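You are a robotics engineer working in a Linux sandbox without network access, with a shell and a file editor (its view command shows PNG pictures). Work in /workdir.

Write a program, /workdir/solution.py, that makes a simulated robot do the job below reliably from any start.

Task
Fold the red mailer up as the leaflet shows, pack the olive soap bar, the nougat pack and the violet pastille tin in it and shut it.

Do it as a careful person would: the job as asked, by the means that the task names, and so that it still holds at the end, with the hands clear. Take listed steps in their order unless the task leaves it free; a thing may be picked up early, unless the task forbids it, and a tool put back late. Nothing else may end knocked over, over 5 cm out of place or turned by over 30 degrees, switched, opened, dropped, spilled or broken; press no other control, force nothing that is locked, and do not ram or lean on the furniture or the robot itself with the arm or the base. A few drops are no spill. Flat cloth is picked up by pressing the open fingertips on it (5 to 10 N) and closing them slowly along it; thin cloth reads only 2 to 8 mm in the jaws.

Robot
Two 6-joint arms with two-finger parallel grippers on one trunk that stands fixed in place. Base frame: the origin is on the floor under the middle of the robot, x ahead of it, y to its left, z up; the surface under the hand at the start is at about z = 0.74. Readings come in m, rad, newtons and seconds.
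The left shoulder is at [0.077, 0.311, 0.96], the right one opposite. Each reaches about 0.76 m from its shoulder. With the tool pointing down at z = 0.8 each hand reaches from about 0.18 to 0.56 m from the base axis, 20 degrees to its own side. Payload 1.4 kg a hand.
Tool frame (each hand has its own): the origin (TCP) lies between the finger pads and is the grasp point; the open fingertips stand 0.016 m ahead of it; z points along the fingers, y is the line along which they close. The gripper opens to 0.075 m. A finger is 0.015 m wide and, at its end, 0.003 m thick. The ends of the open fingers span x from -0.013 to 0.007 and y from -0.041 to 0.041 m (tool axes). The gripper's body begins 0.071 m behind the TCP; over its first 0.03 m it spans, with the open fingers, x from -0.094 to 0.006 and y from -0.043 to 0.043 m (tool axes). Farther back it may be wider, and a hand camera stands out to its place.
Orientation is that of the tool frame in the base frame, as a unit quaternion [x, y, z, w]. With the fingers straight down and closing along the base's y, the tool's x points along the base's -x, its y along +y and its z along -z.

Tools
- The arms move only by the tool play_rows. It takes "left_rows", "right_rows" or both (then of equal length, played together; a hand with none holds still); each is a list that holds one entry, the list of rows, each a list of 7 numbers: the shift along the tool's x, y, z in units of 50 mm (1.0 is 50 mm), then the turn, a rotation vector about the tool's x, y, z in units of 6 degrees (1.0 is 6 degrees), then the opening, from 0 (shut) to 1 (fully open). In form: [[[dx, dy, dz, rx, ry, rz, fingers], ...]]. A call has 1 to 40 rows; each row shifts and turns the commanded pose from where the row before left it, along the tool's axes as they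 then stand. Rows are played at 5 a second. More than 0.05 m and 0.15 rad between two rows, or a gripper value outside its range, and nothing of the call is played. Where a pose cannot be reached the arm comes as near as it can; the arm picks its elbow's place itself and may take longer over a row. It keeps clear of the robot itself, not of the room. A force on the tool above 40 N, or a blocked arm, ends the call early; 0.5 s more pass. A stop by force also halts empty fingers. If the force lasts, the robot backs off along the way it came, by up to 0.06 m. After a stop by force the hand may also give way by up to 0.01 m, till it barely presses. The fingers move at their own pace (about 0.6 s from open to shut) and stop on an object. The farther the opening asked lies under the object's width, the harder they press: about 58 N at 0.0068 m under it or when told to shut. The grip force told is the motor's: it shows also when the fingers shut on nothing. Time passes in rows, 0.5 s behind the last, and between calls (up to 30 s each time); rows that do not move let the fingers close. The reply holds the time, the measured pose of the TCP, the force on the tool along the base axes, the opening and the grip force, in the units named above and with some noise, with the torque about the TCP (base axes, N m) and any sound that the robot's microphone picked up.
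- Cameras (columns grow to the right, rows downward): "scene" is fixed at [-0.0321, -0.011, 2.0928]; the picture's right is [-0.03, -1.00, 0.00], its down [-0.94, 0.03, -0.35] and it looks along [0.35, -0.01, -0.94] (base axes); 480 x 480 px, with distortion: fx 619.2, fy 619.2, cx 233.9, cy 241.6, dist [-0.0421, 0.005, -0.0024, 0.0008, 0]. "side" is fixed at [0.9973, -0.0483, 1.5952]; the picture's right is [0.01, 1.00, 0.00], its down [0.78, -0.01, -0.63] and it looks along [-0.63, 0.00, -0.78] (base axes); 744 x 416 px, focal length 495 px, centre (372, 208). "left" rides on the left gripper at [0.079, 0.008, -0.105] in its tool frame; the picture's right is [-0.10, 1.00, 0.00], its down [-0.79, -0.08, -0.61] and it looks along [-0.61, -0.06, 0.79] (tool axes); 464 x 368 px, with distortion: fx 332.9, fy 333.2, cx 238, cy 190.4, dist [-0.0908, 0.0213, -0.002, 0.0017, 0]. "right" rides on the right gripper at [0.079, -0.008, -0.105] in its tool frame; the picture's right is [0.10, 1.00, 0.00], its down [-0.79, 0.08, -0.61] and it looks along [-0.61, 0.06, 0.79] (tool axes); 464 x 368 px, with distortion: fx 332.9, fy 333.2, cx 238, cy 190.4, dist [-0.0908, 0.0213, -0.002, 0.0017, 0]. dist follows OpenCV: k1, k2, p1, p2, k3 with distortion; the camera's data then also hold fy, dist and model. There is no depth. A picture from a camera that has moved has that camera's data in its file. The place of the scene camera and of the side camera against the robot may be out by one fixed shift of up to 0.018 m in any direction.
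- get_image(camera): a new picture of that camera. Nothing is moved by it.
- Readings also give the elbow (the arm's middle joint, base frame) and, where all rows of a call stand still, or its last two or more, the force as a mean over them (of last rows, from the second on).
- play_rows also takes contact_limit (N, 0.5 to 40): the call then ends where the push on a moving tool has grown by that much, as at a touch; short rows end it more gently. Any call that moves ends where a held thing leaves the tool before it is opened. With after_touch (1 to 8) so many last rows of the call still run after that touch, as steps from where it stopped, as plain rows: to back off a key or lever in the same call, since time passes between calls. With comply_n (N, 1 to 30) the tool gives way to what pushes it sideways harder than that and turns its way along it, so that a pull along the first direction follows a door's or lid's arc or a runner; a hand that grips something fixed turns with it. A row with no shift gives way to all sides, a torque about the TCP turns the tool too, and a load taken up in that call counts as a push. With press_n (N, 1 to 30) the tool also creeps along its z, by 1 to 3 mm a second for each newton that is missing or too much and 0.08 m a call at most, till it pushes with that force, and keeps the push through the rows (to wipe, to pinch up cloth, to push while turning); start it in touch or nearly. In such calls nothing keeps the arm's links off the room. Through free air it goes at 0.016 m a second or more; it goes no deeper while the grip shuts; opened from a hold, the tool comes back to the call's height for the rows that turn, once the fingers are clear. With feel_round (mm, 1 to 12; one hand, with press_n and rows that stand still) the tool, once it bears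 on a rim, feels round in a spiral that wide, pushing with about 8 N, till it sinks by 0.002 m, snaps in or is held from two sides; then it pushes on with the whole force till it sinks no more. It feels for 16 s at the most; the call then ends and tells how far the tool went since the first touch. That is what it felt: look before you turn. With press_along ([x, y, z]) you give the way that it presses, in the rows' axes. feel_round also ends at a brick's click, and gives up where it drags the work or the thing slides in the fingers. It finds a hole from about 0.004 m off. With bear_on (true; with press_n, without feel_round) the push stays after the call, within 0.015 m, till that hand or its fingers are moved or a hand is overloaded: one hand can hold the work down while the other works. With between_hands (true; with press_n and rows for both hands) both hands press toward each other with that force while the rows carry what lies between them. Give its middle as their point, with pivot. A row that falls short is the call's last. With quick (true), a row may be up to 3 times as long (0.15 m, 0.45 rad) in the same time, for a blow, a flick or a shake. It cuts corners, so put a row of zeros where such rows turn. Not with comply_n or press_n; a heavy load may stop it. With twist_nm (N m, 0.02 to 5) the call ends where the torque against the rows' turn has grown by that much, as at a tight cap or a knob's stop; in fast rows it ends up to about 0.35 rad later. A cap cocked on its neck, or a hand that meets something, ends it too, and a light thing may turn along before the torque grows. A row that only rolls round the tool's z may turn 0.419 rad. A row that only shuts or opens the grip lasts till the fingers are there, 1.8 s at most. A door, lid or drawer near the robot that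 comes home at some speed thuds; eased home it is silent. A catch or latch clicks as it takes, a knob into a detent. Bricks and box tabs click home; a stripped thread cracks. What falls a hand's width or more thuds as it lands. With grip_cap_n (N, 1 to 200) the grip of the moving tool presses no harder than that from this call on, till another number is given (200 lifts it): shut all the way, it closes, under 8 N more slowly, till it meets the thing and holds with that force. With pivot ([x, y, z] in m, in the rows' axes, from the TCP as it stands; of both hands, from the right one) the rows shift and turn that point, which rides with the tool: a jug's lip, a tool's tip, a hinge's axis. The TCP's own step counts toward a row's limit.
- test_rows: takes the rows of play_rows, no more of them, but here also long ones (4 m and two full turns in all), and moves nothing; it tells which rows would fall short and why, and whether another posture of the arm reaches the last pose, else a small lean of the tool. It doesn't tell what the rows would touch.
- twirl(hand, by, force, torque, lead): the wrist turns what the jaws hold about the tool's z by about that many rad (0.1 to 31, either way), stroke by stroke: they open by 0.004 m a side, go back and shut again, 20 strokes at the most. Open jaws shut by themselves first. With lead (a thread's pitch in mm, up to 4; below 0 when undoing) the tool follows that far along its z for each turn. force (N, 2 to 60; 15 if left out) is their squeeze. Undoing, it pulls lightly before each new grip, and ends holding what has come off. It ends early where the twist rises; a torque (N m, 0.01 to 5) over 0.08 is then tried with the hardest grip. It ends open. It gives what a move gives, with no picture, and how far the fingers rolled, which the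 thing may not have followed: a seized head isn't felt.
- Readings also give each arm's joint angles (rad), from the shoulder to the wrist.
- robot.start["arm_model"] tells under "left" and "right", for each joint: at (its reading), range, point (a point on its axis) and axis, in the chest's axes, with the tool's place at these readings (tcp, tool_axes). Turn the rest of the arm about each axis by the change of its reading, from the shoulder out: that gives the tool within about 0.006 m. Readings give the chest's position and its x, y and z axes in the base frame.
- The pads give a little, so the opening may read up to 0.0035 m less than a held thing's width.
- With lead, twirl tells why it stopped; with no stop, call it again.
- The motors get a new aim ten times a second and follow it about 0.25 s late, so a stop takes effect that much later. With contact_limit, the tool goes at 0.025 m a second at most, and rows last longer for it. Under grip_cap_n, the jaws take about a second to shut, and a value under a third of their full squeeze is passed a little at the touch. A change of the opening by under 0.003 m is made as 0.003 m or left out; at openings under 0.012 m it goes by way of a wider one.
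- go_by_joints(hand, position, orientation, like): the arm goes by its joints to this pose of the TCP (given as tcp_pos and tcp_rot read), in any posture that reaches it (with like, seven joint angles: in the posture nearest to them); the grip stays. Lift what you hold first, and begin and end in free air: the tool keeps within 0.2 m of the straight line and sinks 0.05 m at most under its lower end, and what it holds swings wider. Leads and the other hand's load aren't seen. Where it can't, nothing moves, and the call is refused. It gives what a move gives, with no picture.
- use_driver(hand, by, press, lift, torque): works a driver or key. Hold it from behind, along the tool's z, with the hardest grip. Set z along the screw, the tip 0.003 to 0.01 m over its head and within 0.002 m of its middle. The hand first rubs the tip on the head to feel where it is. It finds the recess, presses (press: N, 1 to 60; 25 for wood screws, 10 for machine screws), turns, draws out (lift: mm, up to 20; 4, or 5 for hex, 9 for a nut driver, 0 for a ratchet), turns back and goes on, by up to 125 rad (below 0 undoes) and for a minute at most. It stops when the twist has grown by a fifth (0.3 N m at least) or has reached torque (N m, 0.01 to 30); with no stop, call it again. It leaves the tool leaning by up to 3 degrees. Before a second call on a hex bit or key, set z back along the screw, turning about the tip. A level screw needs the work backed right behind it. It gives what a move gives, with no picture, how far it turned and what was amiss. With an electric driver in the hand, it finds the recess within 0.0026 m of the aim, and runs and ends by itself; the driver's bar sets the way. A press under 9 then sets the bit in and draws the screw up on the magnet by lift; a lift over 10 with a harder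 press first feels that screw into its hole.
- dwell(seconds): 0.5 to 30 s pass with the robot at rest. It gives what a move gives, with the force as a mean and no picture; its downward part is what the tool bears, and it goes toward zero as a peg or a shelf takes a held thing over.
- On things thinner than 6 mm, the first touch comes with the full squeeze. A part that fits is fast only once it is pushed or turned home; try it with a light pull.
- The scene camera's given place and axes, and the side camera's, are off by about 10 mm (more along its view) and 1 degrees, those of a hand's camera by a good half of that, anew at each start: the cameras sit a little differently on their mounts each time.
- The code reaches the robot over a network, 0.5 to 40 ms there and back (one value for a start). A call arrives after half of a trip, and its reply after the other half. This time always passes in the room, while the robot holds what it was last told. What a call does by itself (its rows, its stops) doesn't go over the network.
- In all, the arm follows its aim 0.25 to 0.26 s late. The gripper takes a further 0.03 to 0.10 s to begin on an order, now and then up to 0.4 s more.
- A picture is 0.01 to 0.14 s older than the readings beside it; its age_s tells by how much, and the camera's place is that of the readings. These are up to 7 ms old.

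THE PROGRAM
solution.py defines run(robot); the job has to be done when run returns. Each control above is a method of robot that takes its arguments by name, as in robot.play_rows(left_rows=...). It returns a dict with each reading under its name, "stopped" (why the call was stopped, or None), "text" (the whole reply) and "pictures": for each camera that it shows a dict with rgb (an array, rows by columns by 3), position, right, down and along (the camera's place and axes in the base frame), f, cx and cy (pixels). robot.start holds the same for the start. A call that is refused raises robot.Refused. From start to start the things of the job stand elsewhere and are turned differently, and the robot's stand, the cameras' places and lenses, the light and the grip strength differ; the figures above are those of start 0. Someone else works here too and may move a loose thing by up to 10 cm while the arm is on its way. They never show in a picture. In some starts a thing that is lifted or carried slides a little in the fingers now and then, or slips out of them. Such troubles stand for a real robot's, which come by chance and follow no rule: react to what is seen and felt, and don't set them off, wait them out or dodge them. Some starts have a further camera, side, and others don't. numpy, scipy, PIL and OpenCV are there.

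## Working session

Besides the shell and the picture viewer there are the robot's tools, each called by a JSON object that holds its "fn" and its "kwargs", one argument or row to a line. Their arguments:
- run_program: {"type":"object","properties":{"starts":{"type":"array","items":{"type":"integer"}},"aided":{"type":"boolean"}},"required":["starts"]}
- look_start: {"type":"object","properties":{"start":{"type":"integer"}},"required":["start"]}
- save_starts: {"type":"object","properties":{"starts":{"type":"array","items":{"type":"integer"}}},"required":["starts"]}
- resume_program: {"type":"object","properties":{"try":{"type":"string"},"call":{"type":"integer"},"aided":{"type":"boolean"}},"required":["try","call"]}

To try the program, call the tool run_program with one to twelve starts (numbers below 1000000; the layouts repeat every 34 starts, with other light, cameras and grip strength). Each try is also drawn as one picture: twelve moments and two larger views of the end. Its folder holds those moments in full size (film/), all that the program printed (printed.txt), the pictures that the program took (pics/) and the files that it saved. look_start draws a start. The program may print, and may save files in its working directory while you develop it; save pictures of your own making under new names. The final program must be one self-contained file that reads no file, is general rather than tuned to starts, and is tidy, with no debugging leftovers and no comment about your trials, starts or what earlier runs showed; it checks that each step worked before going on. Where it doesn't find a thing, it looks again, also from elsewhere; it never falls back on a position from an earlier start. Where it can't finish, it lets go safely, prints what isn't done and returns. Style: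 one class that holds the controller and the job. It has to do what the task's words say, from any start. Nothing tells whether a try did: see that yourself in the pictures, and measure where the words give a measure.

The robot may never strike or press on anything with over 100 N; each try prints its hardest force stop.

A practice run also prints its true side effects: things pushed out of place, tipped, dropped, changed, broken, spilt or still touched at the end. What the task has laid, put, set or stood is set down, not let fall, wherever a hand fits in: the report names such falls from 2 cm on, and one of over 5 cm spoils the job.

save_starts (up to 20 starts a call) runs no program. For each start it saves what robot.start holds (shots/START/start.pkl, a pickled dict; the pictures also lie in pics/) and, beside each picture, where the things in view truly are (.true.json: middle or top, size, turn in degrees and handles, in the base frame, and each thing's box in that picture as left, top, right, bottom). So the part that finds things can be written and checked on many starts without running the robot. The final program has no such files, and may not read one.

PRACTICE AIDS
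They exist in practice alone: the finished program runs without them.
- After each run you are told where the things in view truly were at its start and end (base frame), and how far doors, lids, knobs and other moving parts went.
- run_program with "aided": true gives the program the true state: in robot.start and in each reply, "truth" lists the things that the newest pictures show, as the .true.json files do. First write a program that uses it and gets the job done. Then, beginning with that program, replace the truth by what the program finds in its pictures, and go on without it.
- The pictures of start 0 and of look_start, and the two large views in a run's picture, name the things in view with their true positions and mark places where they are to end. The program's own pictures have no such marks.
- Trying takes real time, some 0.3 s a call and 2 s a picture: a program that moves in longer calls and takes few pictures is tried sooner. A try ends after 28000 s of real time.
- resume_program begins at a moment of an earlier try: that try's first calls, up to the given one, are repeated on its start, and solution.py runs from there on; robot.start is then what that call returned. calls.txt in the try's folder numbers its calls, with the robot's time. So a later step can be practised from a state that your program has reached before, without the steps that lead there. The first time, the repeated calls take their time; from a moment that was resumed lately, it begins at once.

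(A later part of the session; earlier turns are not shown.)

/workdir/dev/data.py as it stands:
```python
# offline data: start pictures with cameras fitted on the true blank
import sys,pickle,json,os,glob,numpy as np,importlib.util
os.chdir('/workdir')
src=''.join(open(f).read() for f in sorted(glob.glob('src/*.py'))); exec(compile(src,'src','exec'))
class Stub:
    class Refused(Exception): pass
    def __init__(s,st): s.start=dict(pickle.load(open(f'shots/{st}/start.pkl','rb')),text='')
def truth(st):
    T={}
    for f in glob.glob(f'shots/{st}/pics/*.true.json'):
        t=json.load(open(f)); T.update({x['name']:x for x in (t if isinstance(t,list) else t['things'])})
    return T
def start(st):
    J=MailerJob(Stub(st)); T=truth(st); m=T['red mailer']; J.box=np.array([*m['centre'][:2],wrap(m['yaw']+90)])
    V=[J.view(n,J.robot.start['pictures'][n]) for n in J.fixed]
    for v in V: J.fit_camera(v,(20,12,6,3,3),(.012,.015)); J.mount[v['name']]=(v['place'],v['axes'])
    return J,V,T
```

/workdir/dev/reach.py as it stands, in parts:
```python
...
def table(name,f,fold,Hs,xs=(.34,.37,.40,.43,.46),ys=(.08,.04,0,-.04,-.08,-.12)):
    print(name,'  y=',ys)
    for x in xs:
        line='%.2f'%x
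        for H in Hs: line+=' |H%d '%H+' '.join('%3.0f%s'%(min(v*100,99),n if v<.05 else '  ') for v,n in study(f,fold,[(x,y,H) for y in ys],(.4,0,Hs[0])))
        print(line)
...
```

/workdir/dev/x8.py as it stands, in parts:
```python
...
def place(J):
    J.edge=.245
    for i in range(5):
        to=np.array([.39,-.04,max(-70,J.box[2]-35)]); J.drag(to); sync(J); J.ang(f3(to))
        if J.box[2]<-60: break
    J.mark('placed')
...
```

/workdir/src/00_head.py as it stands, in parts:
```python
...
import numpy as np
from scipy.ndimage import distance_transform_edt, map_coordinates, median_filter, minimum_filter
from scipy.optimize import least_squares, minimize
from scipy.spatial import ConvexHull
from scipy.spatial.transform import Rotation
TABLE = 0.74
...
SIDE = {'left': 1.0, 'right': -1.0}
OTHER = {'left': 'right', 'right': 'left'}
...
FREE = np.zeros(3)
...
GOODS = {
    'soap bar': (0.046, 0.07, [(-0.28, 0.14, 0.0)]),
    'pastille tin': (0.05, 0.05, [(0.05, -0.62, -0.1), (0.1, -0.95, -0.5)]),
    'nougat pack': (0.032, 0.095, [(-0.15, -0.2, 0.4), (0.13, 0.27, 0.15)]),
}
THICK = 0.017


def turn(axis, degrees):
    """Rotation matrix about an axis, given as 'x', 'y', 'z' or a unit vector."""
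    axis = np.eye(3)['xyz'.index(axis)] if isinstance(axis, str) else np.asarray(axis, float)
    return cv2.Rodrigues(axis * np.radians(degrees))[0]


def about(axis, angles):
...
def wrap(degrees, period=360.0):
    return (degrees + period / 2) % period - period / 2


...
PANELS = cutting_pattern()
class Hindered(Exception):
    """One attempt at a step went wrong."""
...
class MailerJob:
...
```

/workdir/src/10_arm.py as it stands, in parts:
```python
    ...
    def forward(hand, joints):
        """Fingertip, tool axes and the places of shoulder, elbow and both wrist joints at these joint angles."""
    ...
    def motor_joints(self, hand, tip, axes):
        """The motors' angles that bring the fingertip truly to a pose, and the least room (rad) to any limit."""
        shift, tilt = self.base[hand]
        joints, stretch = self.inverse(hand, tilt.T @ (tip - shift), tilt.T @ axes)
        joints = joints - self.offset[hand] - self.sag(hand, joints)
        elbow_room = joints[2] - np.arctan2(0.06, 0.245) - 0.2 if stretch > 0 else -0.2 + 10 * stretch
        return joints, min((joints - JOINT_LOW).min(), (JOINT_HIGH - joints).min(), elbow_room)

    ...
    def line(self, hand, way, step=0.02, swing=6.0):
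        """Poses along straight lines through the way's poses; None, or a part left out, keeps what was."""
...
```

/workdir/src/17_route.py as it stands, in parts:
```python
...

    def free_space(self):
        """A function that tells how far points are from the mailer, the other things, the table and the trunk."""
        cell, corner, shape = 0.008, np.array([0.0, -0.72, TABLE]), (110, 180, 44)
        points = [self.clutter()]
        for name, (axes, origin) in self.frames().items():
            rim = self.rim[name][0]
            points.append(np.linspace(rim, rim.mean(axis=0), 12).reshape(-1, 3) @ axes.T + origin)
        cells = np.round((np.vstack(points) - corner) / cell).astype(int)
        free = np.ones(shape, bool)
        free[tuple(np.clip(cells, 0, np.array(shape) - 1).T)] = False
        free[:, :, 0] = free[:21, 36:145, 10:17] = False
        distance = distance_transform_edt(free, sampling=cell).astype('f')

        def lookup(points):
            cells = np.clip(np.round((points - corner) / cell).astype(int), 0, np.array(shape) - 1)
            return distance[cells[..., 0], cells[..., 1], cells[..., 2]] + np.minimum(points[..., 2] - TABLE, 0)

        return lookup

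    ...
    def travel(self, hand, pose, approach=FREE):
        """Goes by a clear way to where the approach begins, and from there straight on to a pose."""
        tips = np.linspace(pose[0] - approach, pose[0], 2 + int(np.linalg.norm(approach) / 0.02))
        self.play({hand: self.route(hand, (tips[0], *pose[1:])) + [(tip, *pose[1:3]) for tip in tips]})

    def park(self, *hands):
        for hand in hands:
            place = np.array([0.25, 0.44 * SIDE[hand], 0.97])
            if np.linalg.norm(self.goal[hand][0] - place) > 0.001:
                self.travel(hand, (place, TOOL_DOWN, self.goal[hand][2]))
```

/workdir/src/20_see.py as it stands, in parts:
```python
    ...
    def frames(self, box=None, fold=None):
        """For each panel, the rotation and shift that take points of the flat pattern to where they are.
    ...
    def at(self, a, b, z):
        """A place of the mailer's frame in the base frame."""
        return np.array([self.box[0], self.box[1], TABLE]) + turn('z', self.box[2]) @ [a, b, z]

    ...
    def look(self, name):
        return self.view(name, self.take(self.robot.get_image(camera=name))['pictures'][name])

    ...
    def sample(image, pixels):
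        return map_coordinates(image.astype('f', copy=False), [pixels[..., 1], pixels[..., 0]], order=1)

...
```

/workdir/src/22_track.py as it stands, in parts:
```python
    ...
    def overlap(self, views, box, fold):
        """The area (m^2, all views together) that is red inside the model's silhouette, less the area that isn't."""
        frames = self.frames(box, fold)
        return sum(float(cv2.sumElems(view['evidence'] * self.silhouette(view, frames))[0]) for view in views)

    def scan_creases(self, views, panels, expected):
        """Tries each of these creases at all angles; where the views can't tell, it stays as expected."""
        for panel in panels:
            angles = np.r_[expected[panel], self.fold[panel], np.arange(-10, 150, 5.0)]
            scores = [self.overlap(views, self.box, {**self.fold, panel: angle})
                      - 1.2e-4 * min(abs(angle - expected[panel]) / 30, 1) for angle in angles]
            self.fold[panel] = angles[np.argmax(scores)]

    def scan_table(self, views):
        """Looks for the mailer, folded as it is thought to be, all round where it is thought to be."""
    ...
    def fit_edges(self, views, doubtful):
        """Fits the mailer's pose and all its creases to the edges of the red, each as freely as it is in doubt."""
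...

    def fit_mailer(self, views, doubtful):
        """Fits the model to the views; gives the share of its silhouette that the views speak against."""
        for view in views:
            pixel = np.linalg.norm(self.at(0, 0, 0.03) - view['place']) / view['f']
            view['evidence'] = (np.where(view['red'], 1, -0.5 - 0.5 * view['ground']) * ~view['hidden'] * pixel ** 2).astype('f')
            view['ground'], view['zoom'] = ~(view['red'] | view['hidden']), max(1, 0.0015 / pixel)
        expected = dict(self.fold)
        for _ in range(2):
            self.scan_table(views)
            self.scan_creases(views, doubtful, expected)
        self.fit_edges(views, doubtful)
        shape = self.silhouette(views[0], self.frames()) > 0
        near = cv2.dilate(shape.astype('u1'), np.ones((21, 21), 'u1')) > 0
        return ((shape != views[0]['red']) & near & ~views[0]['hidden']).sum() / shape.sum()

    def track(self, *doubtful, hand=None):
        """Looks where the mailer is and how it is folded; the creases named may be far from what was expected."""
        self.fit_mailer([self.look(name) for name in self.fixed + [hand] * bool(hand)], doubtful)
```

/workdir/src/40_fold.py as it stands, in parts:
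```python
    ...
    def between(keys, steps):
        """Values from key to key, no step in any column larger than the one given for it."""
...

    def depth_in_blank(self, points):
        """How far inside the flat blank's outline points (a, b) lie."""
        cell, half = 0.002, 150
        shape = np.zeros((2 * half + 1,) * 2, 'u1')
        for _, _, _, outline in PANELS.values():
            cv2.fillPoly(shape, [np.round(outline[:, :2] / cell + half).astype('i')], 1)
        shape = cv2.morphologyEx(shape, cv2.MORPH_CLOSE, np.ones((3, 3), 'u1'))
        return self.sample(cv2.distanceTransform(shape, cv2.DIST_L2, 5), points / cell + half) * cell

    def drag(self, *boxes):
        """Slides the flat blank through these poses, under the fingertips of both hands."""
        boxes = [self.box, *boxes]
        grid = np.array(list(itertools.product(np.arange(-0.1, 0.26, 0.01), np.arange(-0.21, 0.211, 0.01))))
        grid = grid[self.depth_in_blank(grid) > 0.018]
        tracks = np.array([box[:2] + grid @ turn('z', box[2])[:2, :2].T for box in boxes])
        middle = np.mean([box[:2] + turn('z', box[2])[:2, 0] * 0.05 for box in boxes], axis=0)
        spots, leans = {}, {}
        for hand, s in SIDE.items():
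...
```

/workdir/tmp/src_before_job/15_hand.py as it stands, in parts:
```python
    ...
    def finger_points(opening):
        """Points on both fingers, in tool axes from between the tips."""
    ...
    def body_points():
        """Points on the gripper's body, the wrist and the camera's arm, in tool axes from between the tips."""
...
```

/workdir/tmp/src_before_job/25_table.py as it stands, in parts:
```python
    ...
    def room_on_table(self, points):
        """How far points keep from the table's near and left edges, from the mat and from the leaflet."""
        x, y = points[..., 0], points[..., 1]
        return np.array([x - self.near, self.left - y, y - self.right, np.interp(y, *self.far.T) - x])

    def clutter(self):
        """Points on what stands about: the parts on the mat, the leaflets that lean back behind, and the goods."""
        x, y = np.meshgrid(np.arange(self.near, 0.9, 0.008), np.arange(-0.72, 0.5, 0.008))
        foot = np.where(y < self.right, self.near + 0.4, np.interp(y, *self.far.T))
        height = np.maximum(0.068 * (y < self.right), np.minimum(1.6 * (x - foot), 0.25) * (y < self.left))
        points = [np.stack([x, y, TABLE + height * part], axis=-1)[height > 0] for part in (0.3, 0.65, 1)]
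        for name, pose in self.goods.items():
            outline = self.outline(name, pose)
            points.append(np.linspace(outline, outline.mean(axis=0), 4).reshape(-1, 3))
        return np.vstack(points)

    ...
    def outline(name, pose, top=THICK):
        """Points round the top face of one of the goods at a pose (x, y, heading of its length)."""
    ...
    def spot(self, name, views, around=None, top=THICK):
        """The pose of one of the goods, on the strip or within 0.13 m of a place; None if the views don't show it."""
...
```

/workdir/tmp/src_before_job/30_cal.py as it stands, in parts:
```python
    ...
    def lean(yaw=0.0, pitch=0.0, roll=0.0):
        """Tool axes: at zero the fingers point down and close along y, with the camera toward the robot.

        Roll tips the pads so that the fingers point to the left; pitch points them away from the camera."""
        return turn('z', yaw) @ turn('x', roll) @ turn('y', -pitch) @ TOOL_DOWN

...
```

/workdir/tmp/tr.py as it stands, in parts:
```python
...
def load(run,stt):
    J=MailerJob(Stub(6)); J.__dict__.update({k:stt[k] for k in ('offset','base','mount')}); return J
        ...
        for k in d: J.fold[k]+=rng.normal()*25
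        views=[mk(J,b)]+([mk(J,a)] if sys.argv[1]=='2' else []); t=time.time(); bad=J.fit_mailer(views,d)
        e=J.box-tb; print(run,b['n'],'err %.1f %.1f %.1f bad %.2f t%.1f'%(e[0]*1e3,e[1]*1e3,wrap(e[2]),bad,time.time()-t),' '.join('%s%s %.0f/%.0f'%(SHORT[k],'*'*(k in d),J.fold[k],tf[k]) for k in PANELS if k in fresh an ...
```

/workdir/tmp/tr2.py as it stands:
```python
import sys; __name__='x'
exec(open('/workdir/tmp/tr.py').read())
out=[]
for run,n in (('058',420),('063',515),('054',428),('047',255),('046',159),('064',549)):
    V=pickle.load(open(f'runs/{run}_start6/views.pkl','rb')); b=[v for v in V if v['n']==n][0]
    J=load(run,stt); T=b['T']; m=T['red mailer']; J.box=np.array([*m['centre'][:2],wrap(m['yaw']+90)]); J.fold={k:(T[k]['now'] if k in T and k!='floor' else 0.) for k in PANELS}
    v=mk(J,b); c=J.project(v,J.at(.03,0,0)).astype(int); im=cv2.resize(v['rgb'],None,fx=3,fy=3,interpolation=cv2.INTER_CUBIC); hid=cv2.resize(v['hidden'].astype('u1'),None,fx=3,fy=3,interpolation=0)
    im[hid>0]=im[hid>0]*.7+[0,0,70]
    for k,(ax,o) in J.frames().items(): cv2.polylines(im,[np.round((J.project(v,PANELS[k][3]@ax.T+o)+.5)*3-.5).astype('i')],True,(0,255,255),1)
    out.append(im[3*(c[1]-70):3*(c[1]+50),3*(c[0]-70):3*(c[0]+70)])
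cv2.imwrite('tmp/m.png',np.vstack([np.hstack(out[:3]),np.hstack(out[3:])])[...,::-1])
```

View /workdir/tmp/m.png

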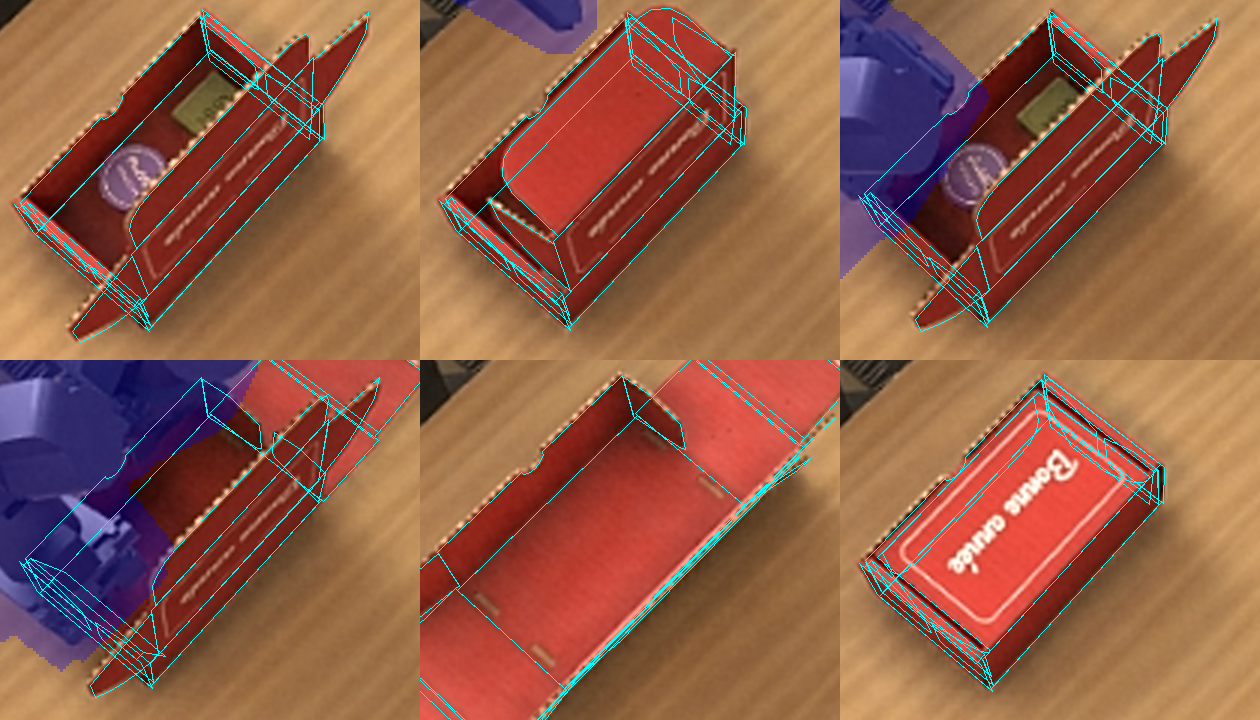

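```bash
cd /workdir; sed -i 's/im\[hid>0\]=im\[hid>0\]\*.7+\[0,0,70\]/im[hid>0]=im[hid>0]*.7+[0,0,70]; im[cv2.resize(v["red"].astype("u1"),None,fx=3,fy=3,interpolation=0)>0]=(255,0,255)/; s/^    for k,(ax,o) in J.frames.*$//' tmp/tr2.py; python3 tmp/tr2.py; python3 - <<'E'
import pickle,numpy as np
np.set_printoptions(precision=2,suppress=True)
for i in range(0,34):
    s=pickle.load(open(f'shots/{i}/start.pkl','rb'))['pictures']
    print(i,*[f"{np.array(s[k]['position'])} f{s[k]['f']:.0f} {s[k]['rgb'].shape[1]}" for k in ('scene','side')],end=' | ' if i%2==0 else '\n')
E
```

```text
0 [-0.03 -0.01  2.09] f619 480 [ 1.   -0.05  1.6 ] f495 744 | 1 [-0.   -0.07  1.97] f619 480 [0.07 0.89 1.63] f572 744
2 [0.19 0.43 2.08] f619 480 [ 0.84 -0.29  1.61] f430 744 | 3 [0.3  0.21 1.76] f508 480 [ 0.07 -0.61  1.43] f476 744
4 [ 0.31 -0.18  1.67] f416 480 [0.29 0.6  1.49] f535 744 | 5 [ 0.18 -0.04  1.76] f460 480 [0.24 0.79 1.35] f546 744
6 [ 0.71 -0.23  1.7 ] f475 480 [0.34 0.52 1.53] f520 744 | 7 [0.26 0.32 1.74] f532 480 [0.87 0.31 1.62] f524 744
8 [ 0.3  -0.15  1.72] f515 480 [0.34 0.73 1.46] f542 744 | 9 [0.28 0.05 1.77] f594 480 [ 0.31 -0.59  1.48] f530 744
10 [ 0.3  -0.15  1.69] f428 480 [0.23 0.63 1.39] f519 744 | 11 [0.29 0.17 1.69] f526 480 [ 0.42 -0.68  1.42] f491 744
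12 [0.08 0.07 2.01] f610 480 [ 0.14 -0.77  1.3 ] f531 744 | 13 [ 0.34 -0.7   1.4 ] f495 480 [0.14 0.69 1.4 ] f572 744
14 [ 0.61 -0.    1.81] f455 480 [ 0.02 -0.91  1.66] f572 744 | 15 [ 0.11 -0.18  1.72] f382 480 [ 0.91 -0.17  1.57] f566 744
16 [0.27 0.03 1.78] f496 480 [0.06 0.92 1.67] f572 744 | 17 [ 0.07 -0.18  2.05] f592 480 [0.33 0.72 1.36] f554 744
18 [0.37 0.06 1.72] f453 480 [-0.06  0.87  1.47] f572 744 | 19 [ 0.25 -0.23  1.74] f366 480 [0.67 0.45 1.49] f572 744
20 [ 0.03 -0.09  2.07] f581 480 [ 0.19 -0.92  1.66] f572 744 | 21 [ 0.2  -0.26  1.71] f394 480 [0.76 0.27 1.51] f572 744
22 [0.29 0.08 1.79] f397 480 [0.33 0.67 1.57] f572 744 | 23 [ 0.05 -0.12  2.03] f619 480 [0.26 0.73 1.39] f572 744
24 [ 0.09 -0.14  1.69] f449 480 [0.06 0.85 1.54] f572 744 | 25 [ 0.24 -0.01  1.75] f452 480 [ 0.34 -0.7   1.43] f520 744
26 [0.2  0.04 1.72] f459 480 [ 0.13 -0.66  1.39] f572 744 | 27 [ 0.31 -0.15  1.72] f518 480 [ 0.43 -0.72  1.41] f492 744
28 [0.16 0.1  2.1 ] f602 480 [ 0.39 -0.68  1.46] f476 744 | 29 [0.02 0.01 1.73] f568 480 [ 0.76 -0.42  1.59] f418 744
30 [0.2  0.08 1.77] f401 480 [0.14 0.66 1.93] f572 744 | 31 [0.24 0.14 1.74] f361 480 [ 0.13 -0.68  1.32] f562 744
32 [ 0.39 -0.17  1.76] f400 480 [ 0.27 -0.71  1.5 ] f474 744 | 33 [-0.05  0.21  2.04] f619 480 [-0.   -0.89  1.53] f572 744
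```

View /workdir/tmp/m.png

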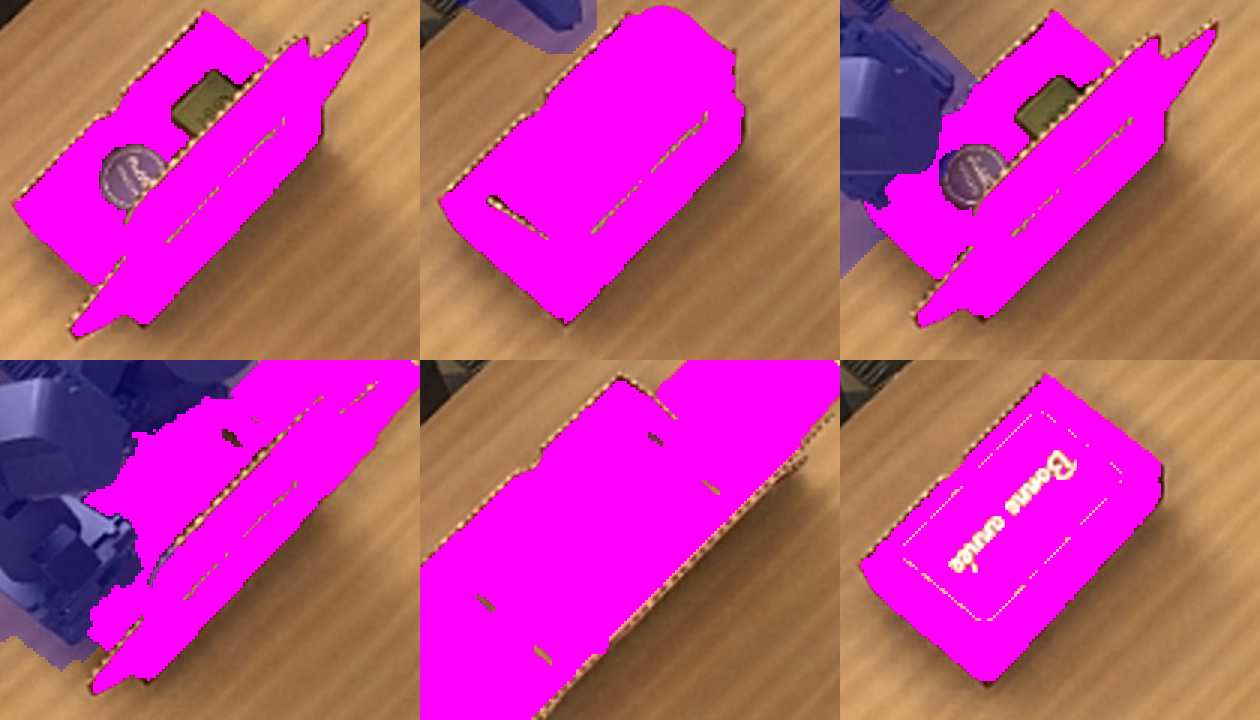

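```bash
cd /workdir; python3 - <<'E'
s=open('src/22_track.py').read()
a=s.index("    def fit_mailer"); b=s.index("    def track(")
s=s[:a]+'''    def fit_mailer(self, views, doubtful):
        """Fits the model to the views, once from where it is thought to be and once from a search all round."""
        for view in views:
            pixel = np.linalg.norm(self.at(0, 0, 0.03) - view['place']) / view['f']
            zoom = max(1, 0.0015 / pixel)
            closed = cv2.morphologyEx((view['red'] | view['hidden']).astype('u1'), cv2.MORPH_CLOSE,
                                      np.ones((2 * int(1.5 * zoom) + 3,) * 2, 'u1'))
            outside = ~binary_fill_holes(closed)
            evidence = view['red'] - (0.5 + 0.5 * view['ground']) * outside
            view.update(zoom=zoom, evidence=(evidence * pixel ** 2).astype('f'), ground=~(view['red'] | view['hidden']))
        box, expected, fits = self.box, self.fold, []
        for moved in (False, True):
            self.box, self.fold = box, dict(expected)
            if moved:
                self.scan_table(views)
            self.scan_creases(views, doubtful, expected)
            self.scan_table(views)
            self.scan_creases(views, doubtful, expected)
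            self.fit_edges(views, doubtful)
            fits.append((self.overlap(views, self.box, self.fold) - 1e-4 * moved, self.box, self.fold))
            if not doubtful:
                break
        _, self.box, self.fold = max(fits, key=lambda fit: fit[0])

'''+s[b:]
open('src/22_track.py','w').write(s)
s=open('src/00_head.py').read().replace("import distance_transform_edt","import binary_fill_holes, distance_transform_edt")
open('src/00_head.py','w').write(s)
s=open('tmp/tr.py').read().replace("bad=J.fit_mailer(views,d)","J.fit_mailer(views,d)").replace("bad %.2f ","").replace("bad,time","time")
s=s.replace("e=J.box-tb; print","e=J.box-tb\n        if max(abs(e[:2]))>.0025 or abs(wrap(e[2]))>1.5 or any(abs(J.fold[k]-tf[k])>6 for k in d): print")
open('tmp/tr.py','w').write(s)
E
python3 tmp/tr.py 1 039 040 044 046 047 054 058 063 064; echo; python3 tmp/tr.py 2 039 040 044 046 047 054 058 063 064
```

```text
040 115 err -1.1 -0.0 -0.3 t1.2 
040 141 err -3.0 -0.8 -1.1 t1.2 
044 116 err -1.5 0.3 -0.3 t1.1 
046 118 err -1.3 0.4 -0.2 t1.2 
046 159 err -3.6 0.5 -0.3 t1.4 
046 196 err -2.3 0.2 -0.1 t1.2 
047 198 err -2.8 0.3 0.1 t1.1 
047 218 err -3.1 1.1 -0.1 t0.5 
047 255 err -1.0 -1.8 -1.2 t1.1 lid* -10/1
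047 264 err -0.6 -0.4 -0.9 t1.1 
054 411 err -1.3 -0.5 -0.6 t1.2 
054 448 err -1.0 -0.6 -0.3 t1.3 
058 399 err -2.0 -0.8 -0.7 t1.1 
058 483 err -1.0 0.2 -0.3 t1.5 
058 501 err -1.6 -0.2 -0.8 t1.2 back* 94/89 lid* -9/1 flap* 55/42
063 515 err -21.6 1.0 -0.5 t1.0 front 77/90 lid* -34/0 flap* 105/79
064 549 err -1.8 -0.1 -0.3 t1.0 

040 115 err -1.4 0.5 -0.2 t1.6 
047 264 err -1.1 1.3 -0.8 t1.4 
054 411 err -1.2 -0.4 -0.6 t1.7 
058 399 err -0.8 -0.5 0.2 t1.7 
058 420 err -0.4 -0.7 0.1 t1.7 
058 439 err -0.7 -0.6 0.0 t1.5 
064 549 err -1.6 -0.0 -0.2 t1.3 
```

```bash
cd /workdir; python3 - <<'E'
s=open('src/00_head.py').read()
s=s.replace('''THICK = 0.017
''','''THICK = 0.017
# How each is packed: its place (a, b) on the floor, the heading of its length, the tool's pitch, the tilt that keeps
# the hand off the walls, and the grip (N). The tuck flap needs room along the front, the wings along the sides.
PACKING = {
    'soap bar': (0.0, 0.051, 0, 33, 18, 10),
    'pastille tin': (-0.019, -0.025, 0, 20, 0, 10),
    'nougat pack': (0.032, -0.021, 90, 18, 22, 6.5),
}
''')
open('src/00_head.py','w').write(s)
open('src/45_goods.py','w').write('''

    # ------------------------------------------------------------------ handling the goods

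    def room_at(self, hand, tip, axes, space):
        """How easily (rad) a hand takes a pose; below zero if it can't, or if its body would touch something."""
        joints, room = self.motor_joints(hand, tip, axes)
        if room < 0:
            return room
        points = np.vstack([self.finger_points(0.9)[::7], self.body_points()]) @ axes.T + tip
        links = self.forward(hand, joints + self.offset[hand])[2][2:]
        clear = min(space(points[points[:, 2] > TABLE + 0.022]).min() - 0.007, space(links).min() - 0.05,
                    points[:, 2].min() - TABLE)
        return min(room, joints[2] - 0.55) if clear > 0 else -1.0

    def gaze(self, hand, point, distance, yaws):
        """Brings a hand's camera so far from a point, and takes a picture; None if it can't get there."""
        space, choices = self.free_space(), []
        for yaw, pitch in itertools.product(yaws, (-15, 0, 20)):
            axes = self.lean(yaw, pitch)
            tip = point - axes @ (distance * np.array([-0.56, 0, 0.83]) + self.mount[hand][0])
            choices.append((min(self.room_at(hand, tip, axes, space), 10 * (space(tip) - 0.02), 0.3) - 0.001 * pitch, tip, axes))
        room, tip, axes = max(choices, key=lambda choice: choice[0])
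        if room < 0.05:
            return None
        self.travel(hand, (tip, axes, 1.0))
        return self.look(hand)

    def find(self, name, views=None):
        """Finds one of the goods with the fixed cameras, else with the hands' cameras from place after place."""
        self.goods.pop(name, None)
        pose = self.spot(name, views or [self.look(camera) for camera in self.fixed])
        for (hand, s), (x, y) in itertools.product(SIDE.items(), [(0.2, 0.1), (0.38, 0.1), (0.25, 0.3)]):
            if pose is None:
                point = np.array([self.near + x, (self.left if s > 0 else self.right) - s * y, TABLE])
                self.park(OTHER[hand])
                view = self.gaze(hand, point, 0.33, s * np.array([-90, -60, -30, 0, 30]))
                pose = view and self.spot(name, [view])
        if pose is None:
            raise Hindered(f'the {name} is nowhere to be seen')
        self.goods[name] = pose

    def grasp_pose(self, place, yaw, pitch):
        """The pose of the jaws round a thing that lies on the table."""
        axes = self.lean(yaw, pitch)
        return np.array([*place[:2], TABLE + 0.004 + 0.01 * np.sin(np.radians(pitch))]) + 0.003 * axes[:, 0] * [1, 1, 0], axes

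    def best_grasp(self, name, pose, pitches, hands, space):
        """The hand, yaw and pitch by which one of the goods at a pose is taken most easily; None if it can't be."""
        width, length, _ = GOODS[name]
        others = np.vstack([self.outline(other, at) for other, at in self.goods.items() if other != name] + [FREE])
        yaws = [(yaw, 0) for yaw in range(-180, 180, 15)] if width == length else [
            (pose[2] + way + skew, abs(skew)) for way in (0, 180) for skew in (0, -12, 12)]
        best = (0.04, None)
        for hand, pitch, (yaw, skew) in itertools.product(hands, pitches, yaws):
            tip, axes = self.grasp_pose(pose, yaw, pitch)
            fingers = tip + np.outer([-1, 1], axes[:, 1]) * (width / 2 + 0.015)
            room = min(self.room_at(hand, tip, axes, space), 0.35,
                       20 * (np.linalg.norm(fingers[:, None] - others, axis=-1).min() - 0.008))
            if room > best[0]:
                room = min(room, self.room_at(hand, tip - 0.06 * axes[:, 2], axes, space))
                score = room * (1 - skew / 20) - 0.0002 * abs(wrap(yaw + 20 * SIDE[hand])) - 0.001 * abs(pitch - pitches[0])
                best = max(best, (score, (hand, yaw, pitch)), key=lambda choice: choice[0])
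        return best[1]
''')
E
cat > tmp/g1.py <<'E'
exec(open('/workdir/dev/data.py').read())
import time
L=pickle.load(open('tmp/layouts.pkl','rb'))
def setup(k):
    l=L[k]; J=MailerJob(Stub(k)); J.near,J.left,J.right,J.far=l['near'],l['left'],l['left']-.69,l['far']; J.box=l['box'].copy(); J.goods={n:g.copy() for n,g in l['goods'].items()}
    if k==33: J.far=np.array([(-1,.71),(1,.71)])
    return J
if __name__=='__main__':
  for k in L:
    J=setup(k); out=[]
    for n in GOODS:
        g=J.goods.pop(n); sp=J.free_space(); J.goods[n]=g
        a=J.best_grasp(n,g,[PACKING[n][3]],SIDE,sp); b=a or J.best_grasp(n,g,[15,0,30,42,-15],SIDE,sp)
        if not a: out.append('%s%s:%s'%(n[0],np.round(g,2),b and '%s %.0f %d'%b))
    if out: print(k,*out)
E
time python3 tmp/g1.py
```

```text
2 s[  0.62   0.1  -90.  ]:None
3 p[ 0.68  0.06 -2.  ]:left -15 42
4 s[  0.66   0.28 -72.  ]:None
5 n[ 0.61 -0.23 -3.  ]:right -3 30
6 n[ 0.54 -0.34 26.  ]:right 26 0
7 n[ 0.38 -0.32  5.  ]:None
8 s[ 0.66  0.25 59.  ]:None n[  0.63  -0.18 -38.  ]:right -38 42
9 s[  0.64   0.3  -70.  ]:left -58 42
12 n[ 0.36 -0.42 -2.  ]:None
15 n[  0.57  -0.16 -80.  ]:right 88 42
17 n[ 0.6  -0.26 89.  ]:None
18 s[ 0.74  0.26 36.  ]:None n[  0.69  -0.24 -36.  ]:right -24 42
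23 n[  0.65  -0.18 -61.  ]:None
24 s[ 0.32  0.17 15.  ]:left 15 15
27 s[ 0.69  0.18 82.  ]:None n[  0.68  -0.34 -18.  ]:right -18 42
28 s[ 0.68  0.06 12.  ]:None
real	0m8.927s
user	0m8.389s
sys	0m0.677s
```

```bash
cd /workdir; python3 - <<'E'
s=open('src/25_table.py').read()
s=s.replace('''        height = np.maximum(0.068 * (y < self.right), np.minimum(1.6 * (x - foot), 0.25) * (y < self.left))
''','''        mat = y < self.right
        for pose in self.goods.values():
            mat &= np.hypot(x - pose[0], y - pose[1]) > 0.07
        height = np.maximum(0.068 * mat, np.minimum(1.6 * (x - foot), 0.25) * (y < self.left))
''').replace('''    def clutter(self):
        """Points on what stands about: the parts on the mat, the leaflets that lean back behind, and the goods."""''','''    def clutter(self, without=None):
        """Points on what stands about: the parts on the mat, the leaflets that lean back behind, and the goods."""''').replace('''            points.append(np.linspace(outline, outline.mean(axis=0), 4).reshape(-1, 3))
''','''            points += [np.linspace(outline, outline.mean(axis=0), 4).reshape(-1, 3)] * (name != without)
''')
open('src/25_table.py','w').write(s)
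s=open('src/17_route.py').read().replace("def free_space(self):","def free_space(self, without=None):").replace("[self.clutter()]","[self.clutter(without)]")
open('src/17_route.py','w').write(s)
s=open('src/40_fold.py').read()
a=s.index("    def depth_in_blank"); b=s.index("    def drag(")
s=s[:a]+'''    def depth_in_blank(self, points):
        """How far inside the flat blank's outline points (a, b) lie; below zero: how far outside."""
        cell, half = 0.002, 200
        shape = np.zeros((2 * half + 1,) * 2, 'u1')
        for _, _, _, outline in PANELS.values():
            cv2.fillPoly(shape, [np.round(outline[:, :2] / cell + half).astype('i')], 1)
        shape = cv2.morphologyEx(shape, cv2.MORPH_CLOSE, np.ones((3, 3), 'u1'))
        depth = distance_transform_edt(shape) - distance_transform_edt(1 - shape)
        return self.sample(depth, np.clip(points / cell + half, 0, 2 * half)) * cell

'''+s[b:]
open('src/40_fold.py','w').write(s)
open('src/42_plan.py','w').write('''

    # ------------------------------------------------------------------ where the work is done

    def blank_outline(self, box, panels=PANELS):
        return np.vstack([self.rim[name][0][::3] for name in panels]) @ turn('z', box[2]).T + [*box[:2], 0]

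    def station(self, name):
        """The mailer's pose for a step: in easy reach, with table under the fingers, and clear of mat and leaflet."""
        x, y, heading = max(0.41, self.near + 0.066), 0.0, {'blank': -62, 'overbend': -105, 'back': -30}.get(name, 0)
        if name in ('blank', 'overbend', 'back'):
            panels = [panel for panel in PANELS if name == 'blank' or 'outer' in panel or 'inner' in panel]
            y = max(self.right + 0.3, 0.0 if name == 'overbend' else -0.03)
            headings = {'blank': [heading], 'overbend': range(-105, -59, 15), 'back': range(-75, 11, 15)}[name]
            while x > max(0.36, self.near + 0.06) and min(
                    self.room_on_table(self.blank_outline((x, y, turned), panels))[3].min() for turned in headings) < 0.015:
                x -= 0.005
            return np.array([x, y, heading - (10 if name == 'blank' and x < 0.375 else 0)])
        side, _, part = name.partition(' ')
        s = SIDE.get(side, 1)
        if part in ('ears', 'wall'):
            y = max(y, self.right + 0.31) if s < 0 else np.clip(y, self.right + 0.27, self.left - 0.28)
        return np.array([x, y, s * (0 if part == 'ears' else 8)])

    def way_of_blank(self):
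        """Poses by which the flat blank goes to its station, turning about its middle."""
        middle, goal = np.array([0.043, 0, 0]), self.station('blank')
        start, end = (box[:2] + (turn('z', box[2]) @ middle)[:2] for box in (self.box, goal))
        turns = self.box[2] + wrap(goal[2] - self.box[2]) * np.linspace(0, 1, 25)
        way = []
        for t, heading in zip(np.linspace(0, 1, 25), turns):
            box = np.r_[start + (end - start) * t - (turn('z', heading) @ middle)[:2], heading]
            _, _, mat, leaflet = np.minimum(self.room_on_table(self.blank_outline(box)).min(axis=1) - 0.015, 0)
            way.append(box + np.array([leaflet, -mat, 0]) * (0 < t < 1))
        return way

    def clear_of_work(self, points):
        """How far points on the table keep from all that the blank and the fingers at its edges are going to sweep."""
        def local(boxes):
            return np.array([(points[..., :2] - box[:2]) @ turn('z', box[2])[:2, :2] for box in boxes])

        stations = [self.station(name) for name in ('blank', 'overbend', 'back', 'left ears', 'right ears', 'right wall',
                                                    'left wall')]
        a, b = np.moveaxis(local(self.between(stations, [0.02, 0.02, 6])), -1, 0)
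        gaps = [-self.depth_in_blank(local(self.way_of_blank())),
                np.hypot(np.maximum(np.abs(a) - 0.056, 0), np.maximum(np.abs(b) - 0.226, 0))]
        for box, finger in ((stations[0], (-0.135, 0.03)), (stations[-2], (0.008, -0.24)), (stations[-1], (0.008, 0.24))):
            gaps.append(np.linalg.norm(local([box]) - finger, axis=-1) - 0.025)
        return np.vstack(gaps).min(axis=0)
''')
open('src/45_goods.py','a').write('''
    def elbow_room(self, name, points):
        """How far points on the table keep from the other goods, the mailer and the ends of the bare strip."""
        things = [self.outline(other, at) for other, at in self.goods.items() if other != name]
        things += [self.rim[panel][0][::2] @ axes.T + origin for panel, (axes, origin) in self.frames().items()]
        gaps = KDTree(np.vstack(things)[:, :2]).query(points[..., :2])[0]
        inside = self.silhouette_from_above(points)
        return np.minimum(np.where(inside, -gaps, gaps), self.room_on_table(points).min(axis=0))

    def free_place(self, name, hand, pitch, space, clear):
        """A pose near by where a hand can lay one of the goods, and take it again for packing; clear tells how
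        far points keep from what has to stay free."""
        width, length, _ = GOODS[name]
        places = np.array(list(itertools.product(np.arange(self.near, 0.7, 0.012), np.arange(self.right, self.left, 0.012))))
        places = places[np.minimum(self.elbow_room(name, places), clear(places) + 0.01) > width / 2 + 0.02]
        poses = np.array([(*place, heading) for place in places for heading in range(-90, 90, 30)]).reshape(-1, 3)
        outlines = np.array([self.outline(name, pose)[::3] for pose in poses]).reshape(-1, 8, 3)
        gap = np.minimum(self.elbow_room(name, outlines) - 0.012, clear(outlines)).min(axis=1)
        cost = (np.linalg.norm(poses[:, :2] - [0.45, 0.25 * SIDE[hand]], axis=1) + 0.0005 * np.abs(poses[:, 2] + 20 * SIDE[hand])
                - 5 * np.minimum(gap, 0.025))
        for pose in [pose for pose, room in zip(poses[np.argsort(cost)], gap[np.argsort(cost)]) if room > 0][:400]:
            if all(self.room_at(hand, *self.grasp_pose(pose, pose[2], angle), space) > 0.15
                   for angle in (pitch, PACKING[name][3])):
                return pose
        raise Hindered(f'there is no free place for the {name}')
''')
s=open('src/45_goods.py').read()
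s=s.replace('''        things += [self.rim[panel][0][::2] @ axes.T + origin for panel, (axes, origin) in self.frames().items()]
        gaps = KDTree(np.vstack(things)[:, :2]).query(points[..., :2])[0]
        inside = self.silhouette_from_above(points)
        return np.minimum(np.where(inside, -gaps, gaps), self.room_on_table(points).min(axis=0))
''','''        gaps = KDTree(np.vstack([*things, self.card_points()])[:, :2]).query(points[..., :2])[0]
        return np.minimum(gaps, self.room_on_table(points).min(axis=0))
''')
open('src/45_goods.py','w').write(s)
s=open('src/17_route.py').read()
s=s.replace('''        points = [self.clutter(without)]
        for name, (axes, origin) in self.frames().items():
            rim = self.rim[name][0]
            points.append(np.linspace(rim, rim.mean(axis=0), 12).reshape(-1, 3) @ axes.T + origin)
        cells = np.round((np.vstack(points) - corner) / cell).astype(int)
''','''        cells = np.round((np.vstack([self.clutter(without), self.card_points()]) - corner) / cell).astype(int)
''').replace('''    def free_space(''','''    def card_points(self):
        """Points all over the mailer."""
        return np.vstack([np.linspace(self.rim[name][0], self.rim[name][0].mean(axis=0), 12).reshape(-1, 3) @ axes.T + origin
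                          for name, (axes, origin) in self.frames().items()])

    def free_space(''')
open('src/17_route.py','w').write(s)
s=open('src/00_head.py').read().replace("import ConvexHull","import ConvexHull, KDTree"); open('src/00_head.py','w').write(s)
E
cat > tmp/g2.py <<'E'
__name__='x'
exec(open('/workdir/tmp/g1.py').read())
ims=[]
for k in L:
    J=setup(k); out=[]; sc=400; im=np.full((int(.8*sc),int(1.0*sc),3),255,'u1'); px=lambda P:np.round(np.stack([(.48-P[...,1])*sc,(.9-P[...,0])*sc],-1)).astype('i')
    G=np.stack(np.meshgrid(.9-np.arange(im.shape[0])/sc,.48-np.arange(im.shape[1])/sc,indexing='ij'),-1)[::2,::2]
    im[cv2.resize((J.room_on_table(G).min(0)>0).astype('u1'),im.shape[1::-1])>0]=(230,210,170); im[cv2.resize((J.clear_of_work(G)<=0).astype('u1'),im.shape[1::-1])>0]//=np.array([1,2,2],'u1')
    for p in px(J.blank_outline(J.box)): cv2.circle(im,tuple(p.tolist()),0,(120,0,0))
    for n in GOODS: cv2.polylines(im,[px(J.outline(n,J.goods[n]))],True,(0,0,0))
    for n in GOODS:
        g=J.goods[n]
        if J.clear_of_work(J.outline(n,g)).min()<.008:
            sp=J.free_space(n); b=J.best_grasp(n,g,[15,0,30,42,-15],SIDE,sp); h=b[0] if b else ('left' if g[1]>0 else 'right')
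            try: J.goods[n]=J.free_place(n,h,b[2] if b else 15,sp,J.clear_of_work); out.append(n[0]+('' if b else '!')); cv2.polylines(im,[px(J.outline(n,J.goods[n]))],True,(0,0,255),2); cv2.line(im,*map(tuple,px(np.array([g,J.goods[n]])).tolist()),(0,0,255))
            except Hindered: out.append(n[0]+'NONE')
    cv2.putText(im,str(k),(5,25),0,.9,(0,0,0),2); ims.append(im); print(k,*out,end=' | ')
ims+=[ims[0]*0]*2
cv2.imwrite('tmp/m.png',cv2.resize(np.vstack([np.hstack(ims[i:i+6]) for i in range(0,36,6)]),None,fx=.65,fy=.65,interpolation=cv2.INTER_AREA)[...,::-1])
E
time python3 tmp/g2.py
```

```text
0 p n | 1 s n | 2 s! p n | 3 s n | 4 s! nNONE | 5 nNONE | 6 s p | 7 s | 8 s! n | 9 nNONE | 10 p n | 11 s pNONE n | 12 s p | 13 s n | 14 sNONE p n | 15 n | 16 n | 17 s p nNONE | 18 | 19 s | 20 s n | 21 s p | 22 p | 23 p nNONE | 24 s p | 25 s n | 26 s p n | 27 sNONE p | 28 s! pNONE | 29 s | 30 s pNONE | 31 n | 32 s pNONE | 33 s n | 
real	0m20.522s
user	0m19.868s
sys	0m0.834s
```

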